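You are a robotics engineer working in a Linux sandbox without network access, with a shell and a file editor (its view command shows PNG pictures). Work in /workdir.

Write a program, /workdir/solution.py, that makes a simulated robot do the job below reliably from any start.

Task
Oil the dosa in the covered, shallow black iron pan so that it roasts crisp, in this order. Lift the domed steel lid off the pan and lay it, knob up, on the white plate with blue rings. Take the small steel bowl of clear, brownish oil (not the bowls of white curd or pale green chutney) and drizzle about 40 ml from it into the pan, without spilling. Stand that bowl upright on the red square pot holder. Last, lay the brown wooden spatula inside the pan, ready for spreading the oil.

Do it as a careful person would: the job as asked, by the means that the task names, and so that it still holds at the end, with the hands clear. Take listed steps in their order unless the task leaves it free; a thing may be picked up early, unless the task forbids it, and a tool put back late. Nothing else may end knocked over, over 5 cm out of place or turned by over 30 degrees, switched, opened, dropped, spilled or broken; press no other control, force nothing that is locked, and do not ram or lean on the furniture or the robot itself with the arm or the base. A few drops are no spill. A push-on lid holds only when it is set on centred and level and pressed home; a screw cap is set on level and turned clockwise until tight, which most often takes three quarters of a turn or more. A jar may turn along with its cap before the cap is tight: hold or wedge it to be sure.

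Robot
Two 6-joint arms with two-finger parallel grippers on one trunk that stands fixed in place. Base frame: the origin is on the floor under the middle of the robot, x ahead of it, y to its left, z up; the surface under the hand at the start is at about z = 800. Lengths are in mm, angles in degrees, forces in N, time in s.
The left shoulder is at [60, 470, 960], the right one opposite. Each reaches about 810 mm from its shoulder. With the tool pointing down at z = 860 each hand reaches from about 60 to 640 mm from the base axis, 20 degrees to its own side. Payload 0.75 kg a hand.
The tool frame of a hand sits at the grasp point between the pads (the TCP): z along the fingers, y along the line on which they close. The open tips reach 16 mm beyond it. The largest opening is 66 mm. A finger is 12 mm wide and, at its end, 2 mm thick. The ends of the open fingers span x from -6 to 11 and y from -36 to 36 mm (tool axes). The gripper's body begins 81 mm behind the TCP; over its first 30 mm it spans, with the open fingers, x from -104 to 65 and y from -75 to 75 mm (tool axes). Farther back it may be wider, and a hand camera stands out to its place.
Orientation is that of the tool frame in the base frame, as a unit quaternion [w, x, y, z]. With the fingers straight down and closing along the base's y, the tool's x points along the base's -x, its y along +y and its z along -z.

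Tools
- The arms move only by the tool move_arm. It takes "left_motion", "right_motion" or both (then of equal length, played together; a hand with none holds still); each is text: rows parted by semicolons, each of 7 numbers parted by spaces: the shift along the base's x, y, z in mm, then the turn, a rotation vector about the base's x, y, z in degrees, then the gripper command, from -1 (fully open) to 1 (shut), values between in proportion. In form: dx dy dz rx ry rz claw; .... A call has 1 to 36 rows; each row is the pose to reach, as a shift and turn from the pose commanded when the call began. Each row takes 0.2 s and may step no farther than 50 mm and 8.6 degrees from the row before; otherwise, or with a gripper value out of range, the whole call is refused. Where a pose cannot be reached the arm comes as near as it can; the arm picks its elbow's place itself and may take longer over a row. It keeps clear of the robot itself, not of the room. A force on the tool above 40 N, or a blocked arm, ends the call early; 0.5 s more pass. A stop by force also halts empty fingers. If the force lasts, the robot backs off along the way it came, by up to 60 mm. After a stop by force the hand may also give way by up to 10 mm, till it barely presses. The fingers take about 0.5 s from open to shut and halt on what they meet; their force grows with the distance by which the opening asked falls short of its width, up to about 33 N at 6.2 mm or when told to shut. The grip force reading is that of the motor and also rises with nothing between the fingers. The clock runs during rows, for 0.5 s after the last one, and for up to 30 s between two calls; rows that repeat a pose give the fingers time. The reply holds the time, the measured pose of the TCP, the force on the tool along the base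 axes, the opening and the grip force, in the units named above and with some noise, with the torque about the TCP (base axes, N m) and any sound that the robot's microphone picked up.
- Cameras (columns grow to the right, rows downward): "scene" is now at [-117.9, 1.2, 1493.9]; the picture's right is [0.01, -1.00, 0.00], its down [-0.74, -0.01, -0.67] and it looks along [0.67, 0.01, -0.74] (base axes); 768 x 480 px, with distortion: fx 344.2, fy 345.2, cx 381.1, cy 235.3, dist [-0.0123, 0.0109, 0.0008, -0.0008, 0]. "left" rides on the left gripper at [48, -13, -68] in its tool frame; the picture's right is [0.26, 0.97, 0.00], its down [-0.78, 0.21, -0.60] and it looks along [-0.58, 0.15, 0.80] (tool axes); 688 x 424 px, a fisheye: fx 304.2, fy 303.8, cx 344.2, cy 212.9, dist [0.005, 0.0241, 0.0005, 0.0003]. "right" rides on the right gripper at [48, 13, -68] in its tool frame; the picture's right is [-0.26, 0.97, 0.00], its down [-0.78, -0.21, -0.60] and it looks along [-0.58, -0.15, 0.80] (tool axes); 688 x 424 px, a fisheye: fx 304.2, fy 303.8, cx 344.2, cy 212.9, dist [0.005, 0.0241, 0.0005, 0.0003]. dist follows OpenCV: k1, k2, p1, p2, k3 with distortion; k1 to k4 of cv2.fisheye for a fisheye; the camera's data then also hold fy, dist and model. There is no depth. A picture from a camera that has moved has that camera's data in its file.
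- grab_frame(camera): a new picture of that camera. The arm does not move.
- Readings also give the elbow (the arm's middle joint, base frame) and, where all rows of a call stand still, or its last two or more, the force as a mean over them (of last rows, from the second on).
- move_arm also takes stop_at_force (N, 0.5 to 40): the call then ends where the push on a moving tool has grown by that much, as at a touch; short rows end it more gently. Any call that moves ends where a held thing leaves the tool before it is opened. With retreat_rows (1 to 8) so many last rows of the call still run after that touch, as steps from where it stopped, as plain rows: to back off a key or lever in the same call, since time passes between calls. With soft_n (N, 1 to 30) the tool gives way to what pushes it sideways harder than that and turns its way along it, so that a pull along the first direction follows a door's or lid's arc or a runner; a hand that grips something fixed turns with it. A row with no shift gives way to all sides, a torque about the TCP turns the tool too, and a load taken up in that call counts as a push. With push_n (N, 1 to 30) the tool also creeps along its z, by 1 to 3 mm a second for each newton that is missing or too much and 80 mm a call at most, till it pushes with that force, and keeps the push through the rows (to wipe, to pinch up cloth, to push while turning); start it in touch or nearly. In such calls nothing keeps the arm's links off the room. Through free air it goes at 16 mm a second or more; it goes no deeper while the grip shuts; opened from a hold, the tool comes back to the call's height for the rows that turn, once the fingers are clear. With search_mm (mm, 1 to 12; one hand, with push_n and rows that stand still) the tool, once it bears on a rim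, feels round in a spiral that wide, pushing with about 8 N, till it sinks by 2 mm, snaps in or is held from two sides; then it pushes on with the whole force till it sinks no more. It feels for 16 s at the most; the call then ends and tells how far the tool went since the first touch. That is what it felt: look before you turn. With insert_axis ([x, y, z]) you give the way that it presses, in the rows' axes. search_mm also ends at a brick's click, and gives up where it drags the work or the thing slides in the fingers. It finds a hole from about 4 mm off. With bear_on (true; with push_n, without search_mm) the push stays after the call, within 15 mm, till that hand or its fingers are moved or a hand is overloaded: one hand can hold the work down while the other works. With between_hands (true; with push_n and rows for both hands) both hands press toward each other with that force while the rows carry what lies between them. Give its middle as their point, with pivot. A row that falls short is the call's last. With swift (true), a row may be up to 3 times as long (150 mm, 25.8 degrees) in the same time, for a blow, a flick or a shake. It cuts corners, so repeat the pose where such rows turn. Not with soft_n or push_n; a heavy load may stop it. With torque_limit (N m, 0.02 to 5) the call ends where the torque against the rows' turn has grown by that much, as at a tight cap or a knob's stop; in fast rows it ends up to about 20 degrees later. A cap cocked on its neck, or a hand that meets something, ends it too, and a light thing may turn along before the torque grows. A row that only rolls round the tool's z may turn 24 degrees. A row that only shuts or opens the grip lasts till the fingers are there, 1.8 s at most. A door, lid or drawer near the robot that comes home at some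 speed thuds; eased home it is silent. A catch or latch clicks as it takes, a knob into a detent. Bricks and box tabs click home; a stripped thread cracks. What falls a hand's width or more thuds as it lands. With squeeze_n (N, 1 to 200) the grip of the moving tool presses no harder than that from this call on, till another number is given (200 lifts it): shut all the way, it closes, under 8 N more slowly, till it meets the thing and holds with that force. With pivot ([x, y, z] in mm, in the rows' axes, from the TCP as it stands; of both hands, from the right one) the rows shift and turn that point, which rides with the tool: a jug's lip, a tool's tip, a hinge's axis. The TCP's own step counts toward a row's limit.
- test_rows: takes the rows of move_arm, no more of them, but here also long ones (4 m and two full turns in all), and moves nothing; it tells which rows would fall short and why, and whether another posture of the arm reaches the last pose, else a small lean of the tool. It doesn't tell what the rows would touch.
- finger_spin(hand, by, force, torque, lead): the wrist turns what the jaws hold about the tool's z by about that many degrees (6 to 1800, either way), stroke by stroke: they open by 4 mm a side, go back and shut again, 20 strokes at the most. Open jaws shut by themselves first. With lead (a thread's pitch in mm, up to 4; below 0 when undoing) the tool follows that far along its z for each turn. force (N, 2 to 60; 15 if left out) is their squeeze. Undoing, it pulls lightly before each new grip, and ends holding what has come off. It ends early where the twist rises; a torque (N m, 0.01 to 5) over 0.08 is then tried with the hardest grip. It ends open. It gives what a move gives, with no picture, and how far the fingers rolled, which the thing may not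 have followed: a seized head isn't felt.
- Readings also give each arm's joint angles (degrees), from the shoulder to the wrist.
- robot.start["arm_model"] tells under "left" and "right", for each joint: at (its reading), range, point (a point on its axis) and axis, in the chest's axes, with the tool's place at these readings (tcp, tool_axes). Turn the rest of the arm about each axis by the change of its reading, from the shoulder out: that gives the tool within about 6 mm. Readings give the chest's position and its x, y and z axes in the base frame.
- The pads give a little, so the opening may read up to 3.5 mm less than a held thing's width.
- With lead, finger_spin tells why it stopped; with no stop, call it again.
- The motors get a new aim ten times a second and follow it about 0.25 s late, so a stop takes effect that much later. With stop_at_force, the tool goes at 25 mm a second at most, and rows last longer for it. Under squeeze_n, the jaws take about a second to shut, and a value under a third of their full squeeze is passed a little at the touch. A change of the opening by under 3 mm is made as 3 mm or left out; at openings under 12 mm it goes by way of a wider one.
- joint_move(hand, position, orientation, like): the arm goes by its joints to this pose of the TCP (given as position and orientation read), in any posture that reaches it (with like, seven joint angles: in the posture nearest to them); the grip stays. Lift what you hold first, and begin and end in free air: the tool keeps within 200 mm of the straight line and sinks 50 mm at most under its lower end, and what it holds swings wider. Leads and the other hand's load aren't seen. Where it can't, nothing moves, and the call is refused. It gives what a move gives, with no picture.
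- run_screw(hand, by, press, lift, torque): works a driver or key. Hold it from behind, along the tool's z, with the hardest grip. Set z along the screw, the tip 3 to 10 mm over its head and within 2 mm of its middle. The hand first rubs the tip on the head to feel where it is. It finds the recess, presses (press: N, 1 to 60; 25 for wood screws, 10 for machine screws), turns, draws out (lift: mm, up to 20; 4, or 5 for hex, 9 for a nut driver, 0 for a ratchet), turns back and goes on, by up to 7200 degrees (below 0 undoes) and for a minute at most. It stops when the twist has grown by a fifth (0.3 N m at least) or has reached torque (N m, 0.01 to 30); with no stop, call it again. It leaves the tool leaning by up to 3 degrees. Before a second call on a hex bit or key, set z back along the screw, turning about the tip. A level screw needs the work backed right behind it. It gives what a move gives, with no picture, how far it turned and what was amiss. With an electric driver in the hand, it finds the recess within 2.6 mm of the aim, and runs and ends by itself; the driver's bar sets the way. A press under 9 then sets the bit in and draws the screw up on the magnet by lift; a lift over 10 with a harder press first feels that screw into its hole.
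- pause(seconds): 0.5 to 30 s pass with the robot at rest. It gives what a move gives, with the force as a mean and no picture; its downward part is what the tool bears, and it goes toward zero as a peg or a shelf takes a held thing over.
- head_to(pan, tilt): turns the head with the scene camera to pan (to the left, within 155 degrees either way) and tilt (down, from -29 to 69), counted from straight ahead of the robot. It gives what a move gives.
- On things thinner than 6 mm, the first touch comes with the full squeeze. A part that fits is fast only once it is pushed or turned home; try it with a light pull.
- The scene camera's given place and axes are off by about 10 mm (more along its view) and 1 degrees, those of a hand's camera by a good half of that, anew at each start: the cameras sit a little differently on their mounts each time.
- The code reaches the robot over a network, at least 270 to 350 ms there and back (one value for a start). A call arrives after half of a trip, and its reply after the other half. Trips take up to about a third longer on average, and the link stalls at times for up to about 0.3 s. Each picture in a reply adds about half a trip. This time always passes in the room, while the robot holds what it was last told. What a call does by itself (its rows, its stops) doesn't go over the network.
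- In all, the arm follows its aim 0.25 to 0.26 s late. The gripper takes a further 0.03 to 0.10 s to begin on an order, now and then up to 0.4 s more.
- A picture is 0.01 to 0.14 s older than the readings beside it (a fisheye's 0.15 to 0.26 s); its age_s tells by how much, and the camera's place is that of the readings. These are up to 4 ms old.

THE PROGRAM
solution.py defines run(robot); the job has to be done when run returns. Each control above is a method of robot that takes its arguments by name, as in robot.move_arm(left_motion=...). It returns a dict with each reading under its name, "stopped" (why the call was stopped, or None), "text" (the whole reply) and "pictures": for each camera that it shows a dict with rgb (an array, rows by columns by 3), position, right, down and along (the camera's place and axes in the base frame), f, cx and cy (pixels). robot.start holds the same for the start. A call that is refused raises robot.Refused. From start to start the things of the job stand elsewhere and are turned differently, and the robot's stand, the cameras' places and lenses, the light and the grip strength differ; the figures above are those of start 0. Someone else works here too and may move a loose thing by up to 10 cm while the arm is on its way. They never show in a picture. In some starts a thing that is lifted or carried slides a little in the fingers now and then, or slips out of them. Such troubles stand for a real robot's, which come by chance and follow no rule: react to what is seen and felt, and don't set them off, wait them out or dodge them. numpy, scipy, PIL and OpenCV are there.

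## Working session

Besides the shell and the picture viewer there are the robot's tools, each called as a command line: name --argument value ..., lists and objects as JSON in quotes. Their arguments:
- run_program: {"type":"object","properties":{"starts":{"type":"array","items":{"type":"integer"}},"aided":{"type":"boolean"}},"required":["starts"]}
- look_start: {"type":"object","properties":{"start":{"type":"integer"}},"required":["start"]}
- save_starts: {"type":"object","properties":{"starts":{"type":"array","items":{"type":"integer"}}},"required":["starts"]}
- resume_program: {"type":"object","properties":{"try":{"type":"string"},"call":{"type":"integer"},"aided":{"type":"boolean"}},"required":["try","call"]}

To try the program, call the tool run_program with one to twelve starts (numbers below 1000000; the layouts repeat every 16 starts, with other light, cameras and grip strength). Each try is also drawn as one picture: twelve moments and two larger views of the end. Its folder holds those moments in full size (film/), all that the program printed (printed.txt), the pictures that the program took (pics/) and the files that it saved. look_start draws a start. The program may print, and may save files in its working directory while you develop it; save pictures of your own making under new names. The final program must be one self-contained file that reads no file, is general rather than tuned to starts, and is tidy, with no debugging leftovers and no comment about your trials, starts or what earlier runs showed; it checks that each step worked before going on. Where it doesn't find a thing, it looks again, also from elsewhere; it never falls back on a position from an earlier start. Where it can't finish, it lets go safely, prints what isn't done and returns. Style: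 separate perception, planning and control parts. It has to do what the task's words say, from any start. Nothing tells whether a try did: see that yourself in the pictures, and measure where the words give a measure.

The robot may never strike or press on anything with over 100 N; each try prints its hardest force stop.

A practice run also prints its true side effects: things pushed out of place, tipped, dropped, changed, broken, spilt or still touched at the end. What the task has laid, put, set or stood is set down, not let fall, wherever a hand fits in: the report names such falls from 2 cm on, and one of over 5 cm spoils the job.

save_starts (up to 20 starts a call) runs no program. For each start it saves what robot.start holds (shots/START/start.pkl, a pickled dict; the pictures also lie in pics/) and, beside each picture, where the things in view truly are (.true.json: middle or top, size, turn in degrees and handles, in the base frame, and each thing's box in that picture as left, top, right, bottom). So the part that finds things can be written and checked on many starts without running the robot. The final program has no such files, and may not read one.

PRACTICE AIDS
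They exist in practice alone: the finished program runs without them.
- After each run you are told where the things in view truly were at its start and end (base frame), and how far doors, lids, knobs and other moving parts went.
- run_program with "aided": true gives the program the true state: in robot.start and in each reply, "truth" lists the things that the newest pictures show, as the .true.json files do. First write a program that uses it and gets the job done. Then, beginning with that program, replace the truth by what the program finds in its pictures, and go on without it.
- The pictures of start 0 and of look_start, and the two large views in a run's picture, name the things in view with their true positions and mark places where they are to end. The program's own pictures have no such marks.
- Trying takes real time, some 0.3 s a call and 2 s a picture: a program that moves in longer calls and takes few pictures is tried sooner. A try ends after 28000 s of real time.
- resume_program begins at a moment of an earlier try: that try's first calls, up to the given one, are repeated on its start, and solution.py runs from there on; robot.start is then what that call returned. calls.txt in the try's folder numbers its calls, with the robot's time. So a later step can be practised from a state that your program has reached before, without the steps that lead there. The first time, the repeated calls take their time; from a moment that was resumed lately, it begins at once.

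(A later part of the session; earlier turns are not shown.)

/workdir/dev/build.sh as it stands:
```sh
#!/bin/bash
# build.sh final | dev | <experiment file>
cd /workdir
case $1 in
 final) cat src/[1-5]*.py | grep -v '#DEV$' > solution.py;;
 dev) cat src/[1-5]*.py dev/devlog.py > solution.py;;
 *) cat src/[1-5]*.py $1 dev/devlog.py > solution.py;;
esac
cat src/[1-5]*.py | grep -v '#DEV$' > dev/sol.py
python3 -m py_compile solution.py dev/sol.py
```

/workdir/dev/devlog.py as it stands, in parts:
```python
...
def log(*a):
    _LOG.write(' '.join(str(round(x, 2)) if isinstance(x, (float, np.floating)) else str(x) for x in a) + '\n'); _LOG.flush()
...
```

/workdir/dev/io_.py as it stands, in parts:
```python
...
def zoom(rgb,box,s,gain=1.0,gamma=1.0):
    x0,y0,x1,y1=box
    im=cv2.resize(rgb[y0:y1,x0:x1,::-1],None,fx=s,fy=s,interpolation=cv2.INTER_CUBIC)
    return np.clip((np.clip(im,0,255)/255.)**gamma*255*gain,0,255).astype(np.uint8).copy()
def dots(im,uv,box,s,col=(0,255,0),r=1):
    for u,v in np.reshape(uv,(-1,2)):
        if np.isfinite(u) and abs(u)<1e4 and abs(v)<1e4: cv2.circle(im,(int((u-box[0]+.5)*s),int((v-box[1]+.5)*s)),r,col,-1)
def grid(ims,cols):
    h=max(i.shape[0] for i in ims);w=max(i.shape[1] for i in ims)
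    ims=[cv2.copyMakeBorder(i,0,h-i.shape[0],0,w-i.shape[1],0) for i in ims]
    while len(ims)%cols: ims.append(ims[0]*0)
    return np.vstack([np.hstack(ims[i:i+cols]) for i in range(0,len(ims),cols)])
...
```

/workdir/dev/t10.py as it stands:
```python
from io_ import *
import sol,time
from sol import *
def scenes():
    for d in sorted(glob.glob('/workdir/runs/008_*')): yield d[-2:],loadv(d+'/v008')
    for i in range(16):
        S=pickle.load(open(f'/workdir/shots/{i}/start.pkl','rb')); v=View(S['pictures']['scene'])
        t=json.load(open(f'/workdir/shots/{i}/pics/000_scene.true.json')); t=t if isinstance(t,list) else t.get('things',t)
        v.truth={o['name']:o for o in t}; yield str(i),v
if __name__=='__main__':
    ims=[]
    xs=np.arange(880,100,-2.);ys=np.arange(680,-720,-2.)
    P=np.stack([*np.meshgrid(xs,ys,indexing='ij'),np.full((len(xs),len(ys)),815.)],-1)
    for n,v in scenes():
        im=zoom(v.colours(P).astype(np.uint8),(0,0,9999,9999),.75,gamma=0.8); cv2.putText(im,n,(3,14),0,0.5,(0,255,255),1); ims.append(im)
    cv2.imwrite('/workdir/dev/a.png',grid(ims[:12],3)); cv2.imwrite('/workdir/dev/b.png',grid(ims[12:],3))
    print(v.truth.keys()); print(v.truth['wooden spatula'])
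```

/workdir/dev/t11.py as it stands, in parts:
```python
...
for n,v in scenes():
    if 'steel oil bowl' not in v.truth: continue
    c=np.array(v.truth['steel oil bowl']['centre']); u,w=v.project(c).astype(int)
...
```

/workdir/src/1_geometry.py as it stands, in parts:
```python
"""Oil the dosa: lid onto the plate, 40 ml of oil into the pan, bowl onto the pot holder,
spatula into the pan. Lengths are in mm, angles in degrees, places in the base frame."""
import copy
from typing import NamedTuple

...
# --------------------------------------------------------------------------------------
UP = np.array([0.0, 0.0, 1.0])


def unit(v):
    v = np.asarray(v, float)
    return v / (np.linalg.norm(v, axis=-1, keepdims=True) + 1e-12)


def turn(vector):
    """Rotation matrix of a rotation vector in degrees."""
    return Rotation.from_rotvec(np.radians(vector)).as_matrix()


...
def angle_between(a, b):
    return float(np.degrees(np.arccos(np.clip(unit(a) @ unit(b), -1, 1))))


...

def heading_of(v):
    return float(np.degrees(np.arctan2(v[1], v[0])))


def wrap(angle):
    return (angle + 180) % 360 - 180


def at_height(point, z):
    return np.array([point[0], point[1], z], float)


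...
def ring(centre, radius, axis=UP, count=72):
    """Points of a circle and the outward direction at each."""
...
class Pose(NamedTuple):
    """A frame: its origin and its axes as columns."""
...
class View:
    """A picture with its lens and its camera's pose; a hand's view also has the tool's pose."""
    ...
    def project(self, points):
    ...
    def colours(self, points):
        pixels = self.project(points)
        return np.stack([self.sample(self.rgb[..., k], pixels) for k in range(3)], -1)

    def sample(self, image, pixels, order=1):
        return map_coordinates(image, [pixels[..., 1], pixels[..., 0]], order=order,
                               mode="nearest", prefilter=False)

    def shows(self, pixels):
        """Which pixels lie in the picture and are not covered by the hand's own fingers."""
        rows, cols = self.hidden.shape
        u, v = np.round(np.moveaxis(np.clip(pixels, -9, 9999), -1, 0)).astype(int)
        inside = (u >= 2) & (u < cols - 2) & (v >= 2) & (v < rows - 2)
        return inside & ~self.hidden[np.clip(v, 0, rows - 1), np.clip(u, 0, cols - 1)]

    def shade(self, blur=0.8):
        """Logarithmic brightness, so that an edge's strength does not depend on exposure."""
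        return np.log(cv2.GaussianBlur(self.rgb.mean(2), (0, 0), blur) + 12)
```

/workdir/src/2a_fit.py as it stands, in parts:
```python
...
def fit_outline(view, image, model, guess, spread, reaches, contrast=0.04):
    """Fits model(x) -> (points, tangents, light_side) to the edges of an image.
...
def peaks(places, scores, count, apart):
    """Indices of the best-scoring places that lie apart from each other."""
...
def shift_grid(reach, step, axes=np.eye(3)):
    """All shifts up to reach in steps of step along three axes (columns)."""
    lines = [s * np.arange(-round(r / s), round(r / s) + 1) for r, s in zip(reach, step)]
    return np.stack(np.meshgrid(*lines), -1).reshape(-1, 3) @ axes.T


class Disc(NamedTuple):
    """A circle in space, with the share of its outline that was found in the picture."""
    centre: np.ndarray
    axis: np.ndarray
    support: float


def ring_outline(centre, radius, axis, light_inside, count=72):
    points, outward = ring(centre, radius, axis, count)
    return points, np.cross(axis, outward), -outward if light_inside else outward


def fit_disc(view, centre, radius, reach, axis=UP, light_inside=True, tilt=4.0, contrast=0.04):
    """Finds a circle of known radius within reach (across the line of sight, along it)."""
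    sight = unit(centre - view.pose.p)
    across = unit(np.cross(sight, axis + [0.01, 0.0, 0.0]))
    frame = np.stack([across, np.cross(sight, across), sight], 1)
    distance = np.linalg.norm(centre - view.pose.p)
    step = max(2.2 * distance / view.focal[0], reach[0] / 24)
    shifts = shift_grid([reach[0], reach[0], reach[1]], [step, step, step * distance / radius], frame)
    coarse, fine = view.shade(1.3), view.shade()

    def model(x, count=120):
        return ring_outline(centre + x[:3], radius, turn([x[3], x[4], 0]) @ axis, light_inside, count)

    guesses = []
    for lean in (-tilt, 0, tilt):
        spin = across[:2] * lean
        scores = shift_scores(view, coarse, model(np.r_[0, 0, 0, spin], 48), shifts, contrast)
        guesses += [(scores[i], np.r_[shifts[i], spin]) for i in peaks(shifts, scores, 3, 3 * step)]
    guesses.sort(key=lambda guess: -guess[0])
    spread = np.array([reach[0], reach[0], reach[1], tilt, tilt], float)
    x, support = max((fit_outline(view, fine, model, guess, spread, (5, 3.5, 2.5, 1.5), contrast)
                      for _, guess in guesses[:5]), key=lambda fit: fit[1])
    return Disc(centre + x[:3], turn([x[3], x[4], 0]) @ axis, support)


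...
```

View /workdir/dev/a.png

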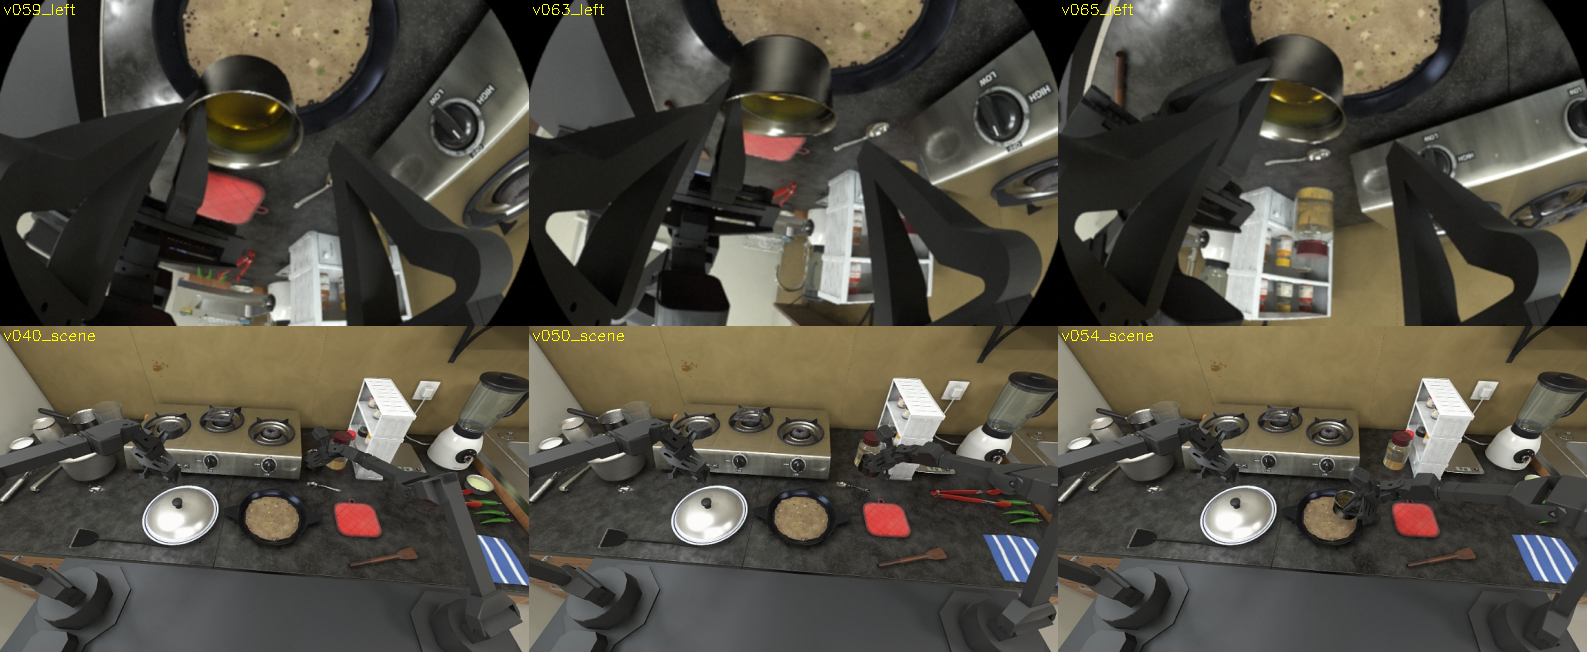

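```bash
cd /workdir; python3 - <<'E'
s=open('src/1_geometry.py').read()
s=s.replace('''        return np.log(cv2.GaussianBlur(self.rgb.mean(2), (0, 0), blur) + 12)
''','''        return np.log(cv2.GaussianBlur(self.rgb.mean(2), (0, 0), blur) + 12)

    def tint(self, more, less, blur=0.9):
        """Logarithmic ratio of two colour channels."""
        rgb = cv2.GaussianBlur(self.rgb, (0, 0), blur) + 12
        return np.log(rgb[..., more] / rgb[..., less])

    def typical(self, image, points):
        """The median of an image over those points that the picture shows."""
        pixels = self.project(points)
        values = self.sample(image, pixels)[self.shows(pixels)]
        return float(np.median(values)) if values.size else np.nan

    def without(self, *bodies):
        """The same view with the convex hulls of some sets of points hidden."""
        other = copy.copy(self)
        mask = self.hidden.astype(np.uint8)
        for points in bodies:
            cv2.fillConvexPoly(mask, cv2.convexHull(self.project(points).astype(np.int32)), 1)
        other.hidden = mask > 0
        return other
''')
s=s.replace('''def heading_of(v):''','''def swing(start, end):
    """The smallest rotation that takes one direction to another."""
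    return turn(unit(np.cross(start, end)) * angle_between(start, end))


def heading_of(v):''')
s=s.replace("UP = np.array([0.0, 0.0, 1.0])\n","UP = np.array([0.0, 0.0, 1.0])\nRED, GREEN, BLUE = range(3)\n")
open('src/1_geometry.py','w').write(s)

s=open('src/2a_fit.py').read()
a=s.index('class Disc(NamedTuple)'); b=s.index('def ring_outline')
s=s[:a]+'''class Found(NamedTuple):
    """A thing's place, with the share of its outline that was found in the picture."""
    centre: np.ndarray
    axis: np.ndarray
    support: float
    yaw: float = 0.0

    @property
    def pose(self):
        return Pose(self.centre, swing(UP, self.axis) @ turn([0, 0, self.yaw]))


'''+s[b:]
s=s.replace("return Disc(centre","return Found(centre")
open('src/2a_fit.py','w').write(s)
E
cat > src/2b_things.py <<'E'
# --------------------------------------------------------------------------------------
# Perception: the things of the job
# --------------------------------------------------------------------------------------
COUNTER = 800.0
WORKTOP = (at_height([500, -40], COUNTER), (380, 680))  # the middle and reach of a full search
LID_RADIUS, LID_HEIGHT = 116.0, 824.0
KNOB_RADIUS, KNOB_RISE = 16.3, 56.0
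BOWL_RADIUS, BOWL_DEPTH = 47.5, 61.0
PAN_RADIUS, PAN_RIM = 125.0, 826.0


def resampled(corners, count):
    """Evenly spaced points on a closed polygon in the plane z = 0."""
    corners = np.vstack([corners, corners[:1]])
    run = np.r_[0, np.cumsum(np.linalg.norm(np.diff(corners, axis=0), axis=1))]
    at = np.linspace(0, run[-1], count, endpoint=False)
    return np.stack([np.interp(at, run, corners[:, 0]), np.interp(at, run, corners[:, 1]), 0 * at], 1)


def circle(radius, z=0.0, count=96):
    return ring([0, 0, z], radius, count=count)[0]


def rounded_square(half, corner):
    points = circle(corner)
    return resampled((points + np.sign(points + 1e-6) * (half - corner))[:, :2], 96)


def mirrored(side):
    side = np.array(side, float)
    return resampled(np.vstack([side * [1, -1], side[::-1]]), 120)


class Thing(NamedTuple):
    """How a thing looks: its outline (anticlockwise) at its height, the turn after which that
    repeats, the image in which it is lighter than its ground, and a test of its colours."""
    name: str
    outline: np.ndarray
    height: float
    period: float
    image: Callable
    contrast: float
    least_support: float
    looks_right: Callable

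    def edges(self, pose):
        tangents = unit(np.roll(self.outline, -1, 0) - np.roll(self.outline, 1, 0))
        return pose.out(self.outline), tangents @ pose.R.T, np.cross(UP, tangents) @ pose.R.T


def step_across(view, image, pose, inner, outer):
    return view.typical(image, pose.out(inner)) - view.typical(image, pose.out(outer))


def is_ringed_plate(view, pose):
    blueness = view.tint(BLUE, RED, 0.5)
    rings = max(step_across(view, blueness, pose, circle(r), circle(128 if r < 120 else 90))
                for r in range(98, 126, 2))
    return step_across(view, view.shade(), pose, circle(114), circle(142)) > 0.8 and rings > 0.0


def has_knob(view, pose):
    return step_across(view, view.shade(), pose, circle(6, KNOB_RISE), circle(70, 25)) < -0.45


def is_red(view, pose):
    return step_across(view, view.tint(RED, GREEN), pose, circle(52), circle(100)) > 0.45


def is_wooden(view, pose):
    handle = np.linspace([-100, 0, 0], [100, 0, 0], 40)
    beside = np.vstack([handle + [0, 28, 0], handle - [0, 28, 0]])
    return 0.08 < step_across(view, view.tint(RED, GREEN, 1.5), pose, handle, beside) < 0.6


def holds_oil(view, pose):
    """Yellow-brown inside, and darker than curd or chutney would be."""
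    floor = circle(14) + (view.pose.p - pose.p) * [1, 1, 0] * 18 / np.linalg.norm(view.pose.p - pose.p)
    return (step_across(view, view.tint(RED, BLUE), pose, floor, circle(60)) > 0.15
            and step_across(view, view.tint(RED, GREEN), pose, floor, circle(60)) > 0.0
            and step_across(view, view.shade(), pose, circle(20), circle(60)) < 1.0)


def is_dosa(view, pose):
    return (step_across(view, view.tint(RED, BLUE), pose, circle(70), circle(106, 8)) > 0.2
            and step_across(view, view.shade(), pose, circle(70), circle(106, 8)) > 0.5)


def redness(view):
    return np.minimum(view.tint(RED, GREEN), 0.6)


PLATE = Thing("plate", circle(130), 823, 0, View.shade, 0.12, 0.6, is_ringed_plate)
LID = Thing("lid", circle(LID_RADIUS), LID_HEIGHT, 0, View.shade, 0.08, 0.6, has_knob)
BOWL = Thing("oil bowl", circle(BOWL_RADIUS), COUNTER + BOWL_DEPTH, 0, View.shade, 0.06, 0.5, holds_oil)
DOSA = Thing("pan with the dosa", circle(89), 806, 0, View.shade, 0.12, 0.4, is_dosa)
HOLDER = Thing("pot holder", rounded_square(71, 36), 808, 90, redness, 0.06, 0.55, is_red)
SPATULA = Thing("spatula", mirrored([(-113, 5), (-50, 6.5), (53, 7.5), (78, 16.5), (108, 19), (113, 15)]),
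                807, 360, redness, 0.025, 0.5, is_wooden)


def likely_places(view, image, thing, near, reach, count):
    """Places and turns at which a thing's outline matches the picture, seen from above."""
    step = 2.0
    half = int(np.abs(thing.outline).max() * 1.3 / step) + 2
    xs, ys = (np.arange(-r - half * step, r + half * step, step) for r in reach)
    places = np.stack(np.meshgrid(xs, ys, 0.0, indexing="ij"), -1)[:, :, 0] + near
    pixels = view.project(places)
    seen = cv2.erode(view.shows(pixels).astype(np.float32), np.ones((3, 3)))
    slopes = np.gradient(cv2.GaussianBlur(view.sample(image, pixels), (0, 0), 1.2))
    size = np.hypot(*slopes) + 1e-6
    layers = [slope * seen * np.tanh(size / (0.6 * thing.contrast)) / size for slope in slopes] + [seen]
    yaws = np.arange(0, max(thing.period, 1), 6.0)
    scores = []
    for yaw in yaws:
        points, _, inward = thing.edges(Pose(np.zeros(3), turn([0, 0, yaw])))
        cells = tuple(np.round(points[:, :2] / step).astype(int).T + half)
        sums = []
        for layer, weight in zip(layers, (inward[:, 0], inward[:, 1], 1.0)):
            kernel = np.zeros((2 * half + 1,) * 2, np.float32)
            np.add.at(kernel, cells, weight)
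            sums.append(cv2.filter2D(layer, -1, kernel)[half:-half, half:-half])
        scores.append((sums[0] + sums[1]) / np.maximum(sums[2], 0.45 * len(points)))
    places = places[half:-half, half:-half].reshape(-1, 3)
    best, turns = np.max(scores, 0).ravel(), yaws[np.argmax(scores, 0).ravel()]
    return [(places[i], turns[i]) for i in peaks(places, best, count, 20.0)]


def fit_thing(view, image, thing, centre, yaw):
    """Fits a thing's outline; a hand's view leaves its height and tilt freer than the head's."""
    spread = np.array([30, 30, 6, 2, 2, 5] if view.fisheye else [30, 30, 1, 0.2, 0.2, 5], float)

    def placed(x):
        return Found(centre + x[:3], turn([x[3], x[4], 0]) @ UP, 0.0, yaw + x[5] * (thing.period > 0))

    reaches = (10, 6, 4, 2.5, 1.5) if view.fisheye else (3, 2, 1.5)
    x, support = fit_outline(view, image, lambda x: thing.edges(placed(x).pose), np.zeros(6),
                             spread, reaches, thing.contrast)
    return placed(x)._replace(support=support)


def find(view, thing, near=WORKTOP[0], reach=WORKTOP[1]):
    """The best place within reach of a point at which the picture shows a thing, or None."""
    image = thing.image(view)
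    fits = [fit_thing(view, image, thing, centre, yaw) for centre, yaw in
            likely_places(view, image, thing, at_height(near, thing.height), reach, 8)]
    for found in sorted(fits, key=lambda fit: -fit.support):
        if found.support >= thing.least_support and thing.looks_right(view, found.pose):
            return found
    return None


E
sed -i 's/from typing import NamedTuple/from typing import Callable, NamedTuple/' src/1_geometry.py
dev/build.sh final; cat > dev/t13.py <<'E'
from t10 import *
names={'dinner plate':PLATE,'steel pan lid':LID,'steel oil bowl':BOWL,'pot holder':HOLDER,'wooden spatula':SPATULA}
for n,v in scenes():
    out=[]
    t0=time.time()
    for k,th in names.items():
        f=find(v,th); t=v.truth.get(k)
        if f is None: out.append(f'{th.name[:5]} NONE'); continue
        e=(f.centre-t['centre'])[:2] if t else '?'
        out.append(f'{th.name[:5]} {e} {f.support:.2f}'+(f' {wrap(f.yaw-t["yaw"]):.0f}' if th is SPATULA else ''))
    print(n,' | '.join(out),find(v,DOSA),round(time.time()-t0,1))
E
cd dev; python3 t13.py
```

```text
16 plate [-10.6 -17.4] 1.00 | lid [-16.5 -12.5] 1.00 | oil b [-24.  -13.1] 0.79 | pot h NONE | spatu [ -24.4 -364.7] 0.66 -65 None 7.3
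17 plate [-4.5 -8.8] 1.00 | lid [-3.1 -6.4] 0.96 | oil b NONE | pot h NONE | spatu [  33.2 -327.5] 0.58 88 None 7.6
18 plate [-1.9 21.8] 0.64 | lid [-6.2 10.1] 0.97 | oil b NONE | pot h NONE | spatu [  21.3 -276. ] 0.69 -112 None 7.6
21 plate [ 2.4 -1.8] 0.77 | lid [-2.3 -1.3] 0.96 | oil b NONE | pot h NONE | spatu [ -14.8 -373.1] 0.67 -95 None 7.9
23 plate [ -0.8 -19.3] 1.00 | lid [ -0.1 -16.7] 0.96 | oil b NONE | pot h NONE | spatu [  22.2 -263.2] 0.58 73 None 7.8
24 plate [ -7.2 -18.6] 1.00 | lid [ -6.7 -10.1] 1.00 | oil b NONE | pot h NONE | spatu [   2.4 -354. ] 0.71 113 None 8.3
26 plate [-0.6 -6.3] 1.00 | lid [-2.8  3.7] 0.90 | oil b [-16.2   8.3] 0.78 | pot h [-15.   29.1] 0.61 | spatu [  23.9 -244.9] 0.69 -100 None 7.3
30 plate [-20.   -1.2] 1.00 | lid [-24.4   0.1] 0.96 | oil b NONE | pot h [-19.1  11.8] 0.70 | spatu [ -20.7 -227.7] 0.92 110 None 7.7
0 plate [14.7  3. ] 0.72 | lid [ 1.5 -0.7] 0.75 | oil b [16.2 -3. ] 0.67 | pot h NONE | spatu [  73.5 -366.2] 0.65 116 None 7.8
1 plate [18.6  2.2] 0.67 | lid NONE | oil b NONE | pot h NONE | spatu [ 16.4 -43.1] 0.55 2 None 7.7
2 plate [ 1.6 -4.6] 1.00 | lid [-5.3 -3.5] 0.94 | oil b [-12.2  -3.3] 0.76 | pot h [ 2.7 -9.7] 0.59 | spatu [   2.3 -276.3] 0.71 -113 None 8.2
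3 plate [-6.4 13.7] 1.00 | lid [-8.4 17.1] 1.00 | oil b NONE | pot h [-25.7  25.1] 0.67 | spatu [ -24.9 -354.9] 0.86 -111 None 8.6
4 plate [ -1.  -10.4] 0.99 | lid [ -5.5 -10.3] 0.93 | oil b NONE | pot h NONE | spatu [  59.9 -349.2] 0.56 82 None 7.5
5 plate [25.8  3.1] 0.71 | lid [17.9  1.3] 0.77 | oil b [ -1.3 -83.1] 0.57 | pot h NONE | spatu [  71.2 -391. ] 0.72 86 None 7.8
6 plate [17.9  5.9] 0.70 | lid NONE | oil b NONE | pot h NONE | spatu [ -33.5 -303. ] 0.78 95 None 8.0
7 plate [2.3 8.1] 0.99 | lid [0.9 8.3] 0.91 | oil b NONE | pot h NONE | spatu [  47.7 -230.5] 0.67 -107 None 7.9
8 plate [26.3  2.2] 0.70 | lid [11.7 -3.2] 0.71 | oil b [21.6 -5.4] 0.68 | pot h NONE | spatu [  20.4 -313.7] 0.65 112 None 7.5
9 plate [  9.7 -13.2] 0.97 | lid [  5.2 -13. ] 0.95 | oil b NONE | pot h NONE | spatu [   3.8 -394.9] 0.72 -95 None 8.4
10 plate [ 2.9 -1.4] 1.00 | lid [ 2.4 -0.9] 0.93 | oil b NONE | pot h NONE | spatu [  44. -222.] 0.69 -100 None 8.0
11 plate [18.9  3.7] 0.70 | lid NONE | oil b NONE | pot h NONE | spatu [  19.  -403.4] 0.71 -83 None 7.6
12 plate [ 5.5 -6.3] 0.79 | lid [11.5 -6.1] 0.70 | oil b NONE | pot h NONE | spatu [  69.6 -314. ] 0.62 69 None 7.6
13 plate [ -2.2 -15.5] 1.00 | lid [ -9.9 -15.6] 0.96 | oil b NONE | pot h NONE | spatu [  28.9 -272.3] 0.69 100 None 8.0
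14 plate [-19.2 -24.3] 0.66 | lid [-18.2 -17.5] 1.00 | oil b NONE | pot h [-15.5  -0.7] 0.67 | spatu [  26.5 -254.6] 0.71 111 None 7.6
15 plate [-26.6 -14.3] 0.97 | lid [-25.9  -8.8] 1.00 | oil b NONE | pot h [-22.8   7.9] 0.71 | spatu [-17.7 -20.8] 0.83 0 None 7.9
```

```bash
cd /workdir; python3 - <<'E'
s=open('src/2b_things.py').read()
a=s.index('def fit_thing'); b=s.index('def find(')
s=s[:a]+'''def fit_thing(view, image, thing, centre, yaw):
    """Fits a thing's outline. A hand's view tells its distance and tilt as well; from the head,
    its distance is better taken from the height at which it lies."""
    sight = unit(centre - view.pose.p)
    spread = np.array([30, 30, 8, 2, 2, 5] if view.fisheye else [30, 30, 12, 0.3, 0.3, 5], float)

    def placed(x):
        return Found(centre + [x[0], x[1], 0] + x[2] * sight, turn([x[3], x[4], 0]) @ UP, 0.0,
                     yaw + x[5] * (thing.period > 0))

    reaches = (10, 6, 4, 2.5, 1.5) if view.fisheye else (5, 3, 2, 1.5)
    x, support = fit_outline(view, image, lambda x: thing.edges(placed(x).pose), np.zeros(6),
                             spread, reaches, thing.contrast)
    return placed(x * [1, 1, view.fisheye, 1, 1, 1])._replace(support=support)


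'''+s[b:]
s=s.replace('''    return np.minimum(view.tint(RED, GREEN), 0.6)
''','''    tint = view.tint(RED, GREEN)
    return np.clip(tint - view.typical(tint, COUNTER_POINTS), 0, 1)
''')
s=s.replace("LID_RADIUS, LID_HEIGHT =","COUNTER_POINTS = shift_grid([180, 560, 0], [20, 20, 1]) + [400, 0, COUNTER]\nLID_RADIUS, LID_HEIGHT =")
s=s.replace("step_across(view, view.tint(RED, GREEN, 1.5), pose, handle, beside)","step_across(view, redness(view), pose, handle, beside)")
open('src/2b_things.py','w').write(s)
E
dev/build.sh final; cd dev; python3 t13.py
```

```text
16 plate [-12.  -18.1] 1.00 | lid [-17.3 -12.5] 0.98 | oil b [-23.6 -14.3] 0.80 | pot h [ -6.8 -14.5] 0.93 | spatu [-17. -10.] 0.52 2 None 8.8
17 plate [-3.2 -8.3] 1.00 | lid [-1.9 -6.7] 0.97 | oil b NONE | pot h [-10. -11.] 0.88 | spatu [  3.7 -26.5] 0.56 1 None 8.9
18 plate [-2.8 16.4] 1.00 | lid [-4.2 10. ] 0.97 | oil b NONE | pot h [ 5.8 -0.9] 0.95 | spatu [-5.9 19.9] 0.62 0 None 9.4
21 plate [ 5.7 -0.7] 1.00 | lid [-0.2 -1.6] 1.00 | oil b NONE | pot h [  6.5 -10.6] 0.81 | spatu [-3.6 -1.8] 0.53 1 None 8.5
23 plate [ -0.1 -19. ] 1.00 | lid [  1.3 -16.9] 0.97 | oil b NONE | pot h [ 13.8 -35.9] 0.95 | spatu [ 11.6 -38.1] 0.58 1 None 9.3
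24 plate [ -8.7 -19.2] 1.00 | lid [ -8.2 -10. ] 1.00 | oil b NONE | pot h [ 8.4 -7.2] 0.88 | spatu [-3.2 -4.9] 0.55 1 None 9.4
26 plate [-2.3 -7. ] 1.00 | lid [-5.2  4.3] 0.98 | oil b [-16.2   8. ] 0.79 | pot h [-11.8  27. ] 0.92 | spatu [-2.2 30.2] 0.73 -0 None 8.9
30 plate [-19.7  -1.1] 1.00 | lid [-24.7   0.1] 0.96 | oil b NONE | pot h [-29.1  16.2] 0.74 | spatu [-31.5 -11.8] 0.53 -1 None 9.3
0 plate [8.7 2.6] 1.00 | lid [ 4.3 -0.9] 0.94 | oil b [16.  -3.8] 0.68 | pot h [10.  -8.2] 0.82 | spatu [10. 13.] 0.53 1 None 8.8
1 plate [12.2  2.3] 1.00 | lid [ 16.  -10.3] 0.96 | oil b NONE | pot h [ 14.2 -32.1] 0.79 | spatu NONE None 8.8
2 plate [ 3.  -3.8] 1.00 | lid [-5.4 -3.5] 0.94 | oil b [-11.7  -4.1] 0.78 | pot h [-2.2 -9.4] 0.92 | spatu [-13.   13.7] 0.73 -0 None 9.1
3 plate [-5.7 14.1] 1.00 | lid [-9.4 17.2] 0.98 | oil b NONE | pot h [-27.1  23. ] 0.99 | spatu [-10.2  36.6] 0.83 0 None 9.2
4 plate [ 1.3 -9.8] 1.00 | lid [ -4.  -10.3] 0.93 | oil b NONE | pot h [-9.4 -4.6] 0.93 | spatu [ -5.8 -27.7] 0.54 -1 None 9.3
5 plate [20.7  3.7] 1.00 | lid [20.9  0. ] 0.97 | oil b [ -1.3 -82.8] 0.53 | pot h [ 36.3 -13.6] 0.79 | spatu [22.8 -7.6] 0.57 1 Found(centre=array([ 454.3, -319.8,  806. ]), axis=array([ 0., -0.,  1.]), support=0.41594473520914715, yaw=np.float64(0.0)) 9.6
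6 plate [11.4  5.2] 1.00 | lid [ 2.2 -2.2] 0.96 | oil b NONE | pot h [-18.4   0.1] 0.77 | spatu [-9.8 -4.9] 0.52 -2 None 8.2
7 plate [5.  9.2] 1.00 | lid [2.3 8.2] 0.95 | oil b NONE | pot h [ 9.  -6.6] 0.86 | spatu [ 6.  -2.8] 0.55 1 Found(centre=array([ 457.4, -381.5,  806. ]), axis=array([0., 0., 1.]), support=0.41124669710795086, yaw=np.float64(0.0)) 8.9
8 plate [19.7  1.8] 1.00 | lid [14.9 -3.9] 0.99 | oil b [21.8 -6. ] 0.70 | pot h [ 28.2 -13.5] 0.86 | spatu [10.6 -4.8] 0.54 -2 None 8.7
9 plate [  8.8 -12.1] 1.00 | lid [  7.4 -13.5] 0.98 | oil b NONE | pot h [ -4.6 -16.4] 0.83 | spatu [  8.3 -17.4] 0.58 2 None 8.4
10 plate [ 5.3 -0.2] 1.00 | lid [ 3.8 -1. ] 0.96 | oil b NONE | pot h [4.5 9.1] 0.78 | spatu [ 3.8 18. ] 0.68 0 None 8.9
11 plate [19.3 11.1] 1.00 | lid [ 2.8 -1.7] 0.94 | oil b NONE | pot h [-18.3  -4.3] 0.91 | spatu [-6.1 10.3] 0.54 -0 None 9.0
12 plate [ 8.3 -5.9] 1.00 | lid [14.6 -7.2] 0.96 | oil b NONE | pot h [  8.8 -12.2] 0.84 | spatu [17.  -2.2] 0.62 1 None 8.9
13 plate [ -1.6 -15.2] 1.00 | lid [-10.  -15.6] 0.95 | oil b NONE | pot h [-22.7  -5.5] 0.94 | spatu [-19.6 -29.8] 0.52 -1 None 9.2
14 plate [-22.4 -25.7] 1.00 | lid [-19.6 -17.5] 0.99 | oil b NONE | pot h [-8.6 -2.3] 0.80 | spatu [-10.  -16.9] 0.56 1 None 9.5
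15 plate [-28.9 -15.8] 1.00 | lid [-27.6  -9. ] 0.97 | oil b NONE | pot h [-20.9   7.4] 0.78 | spatu [-18.6  -8.6] 0.84 0 None 9.5
```

```bash
cd /workdir/dev; cat > t14.py <<'E'
from t10 import *
ims=[]
for n,v in list(scenes())[:8]:
    t=v.truth['steel oil bowl']; im=v.shade(); c=at_height(t['centre'],861)
    fits=[fit_thing(v,im,BOWL,p,0) for p,_ in likely_places(v,im,BOWL,at_height(WORKTOP[0],861),WORKTOP[1],20)]
    for i,f in enumerate(fits):
        pose=f.pose
        if np.linalg.norm(f.centre-c)<40 or f.support>0.55:
            floor = circle(14) + (v.pose.p - pose.p) * [1, 1, 0] * 18 / np.linalg.norm(v.pose.p - pose.p)
            print(n,i,(f.centre-c)[:2],round(f.support,2),[round(x,2) for x in (step_across(v, v.tint(RED, BLUE), pose, floor, circle(60)),step_across(v, v.tint(RED, GREEN), pose, floor, circle(60)),step_across(v, v.shade(), pose, circle(20), circle(60)))])
    f=find(v,SPATULA); u,w=v.project(f.centre).astype(int); box=(u-60,w-25,u+60,w+25)
    a=zoom(v.rgb,box,4,gamma=.7); b=zoom(np.dstack([redness(v)*500]*3).clip(0,255).astype(np.uint8),box,4); s=zoom(np.dstack([(v.shade()-3.3)*160]*3).clip(0,255).astype(np.uint8),box,4)
    for i in (a,b,s): dots(i,v.project(SPATULA.edges(f.pose)[0]),box,4)
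    ims+=[a,b,s]
cv2.imwrite('a.png',grid(ims[:15],3))
E
python3 t14.py
```

```text
16 0 [ 94.5 196.4] 0.67 [-0.07, -0.04, 0.25]
16 3 [-23.6 -14.3] 0.8 [0.17, 0.02, 0.37]
16 14 [ 98.9 686.5] 0.66 [0.03, -0.01, -0.02]
17 1 [114.5 203.7] 0.61 [-0.05, -0.03, 0.21]
17 7 [109.7 704.6] 0.61 [0.03, -0.02, -0.04]
18 1 [122.8 227.3] 0.62 [-0.03, -0.02, 0.27]
18 10 [-0.4 11.8] 0.76 [0.17, 0.01, 0.31]
21 0 [121.2 208. ] 0.63 [-0.07, -0.04, 0.2]
21 12 [ 3.2 -4.2] 0.72 [0.16, 0.01, 0.22]
23 1 [172.1 675.8] 0.62 [-0.09, 0.0, 0.19]
23 2 [120.6 196.6] 0.6 [-0.06, -0.03, 0.17]
23 11 [  8.7 -15.6] 0.71 [0.18, 0.02, 0.23]
23 15 [112.7 697.1] 0.61 [0.06, 0.0, -0.04]
24 4 [ 95.  202.4] 0.66 [-0.1, -0.04, 0.22]
24 7 [146.2 661.4] 0.62 [-0.08, 0.0, -0.05]
24 9 [153.9 176.5] 0.58 [-0.08, 0.0, 0.1]
24 10 [-13.3  -4.6] 0.72 [0.12, 0.03, 0.23]
24 13 [ 90.2 688.1] 0.66 [0.03, -0.01, -0.0]
26 0 [ 97.5 212.8] 0.61 [-0.07, -0.03, 0.29]
26 5 [159.4 672.9] 0.61 [-0.08, 0.0, -0.12]
26 6 [-16.2   8. ] 0.79 [0.21, 0.02, 0.25]
26 14 [101.1 669.3] 0.59 [-0.09, -0.03, 0.24]
30 3 [ 86.6 203.7] 0.58 [-0.04, -0.01, 0.31]
30 5 [149.6 674. ] 0.55 [-0.09, 0.0, -0.09]
30 10 [145.3 188.9] 0.58 [-0.13, -0.02, 0.16]
30 14 [ 184.7 -214.7] 0.62 [-0.07, 0.09, 0.43]
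30 15 [ 94.3 705.9] 0.68 [0.04, -0.01, 0.05]
```

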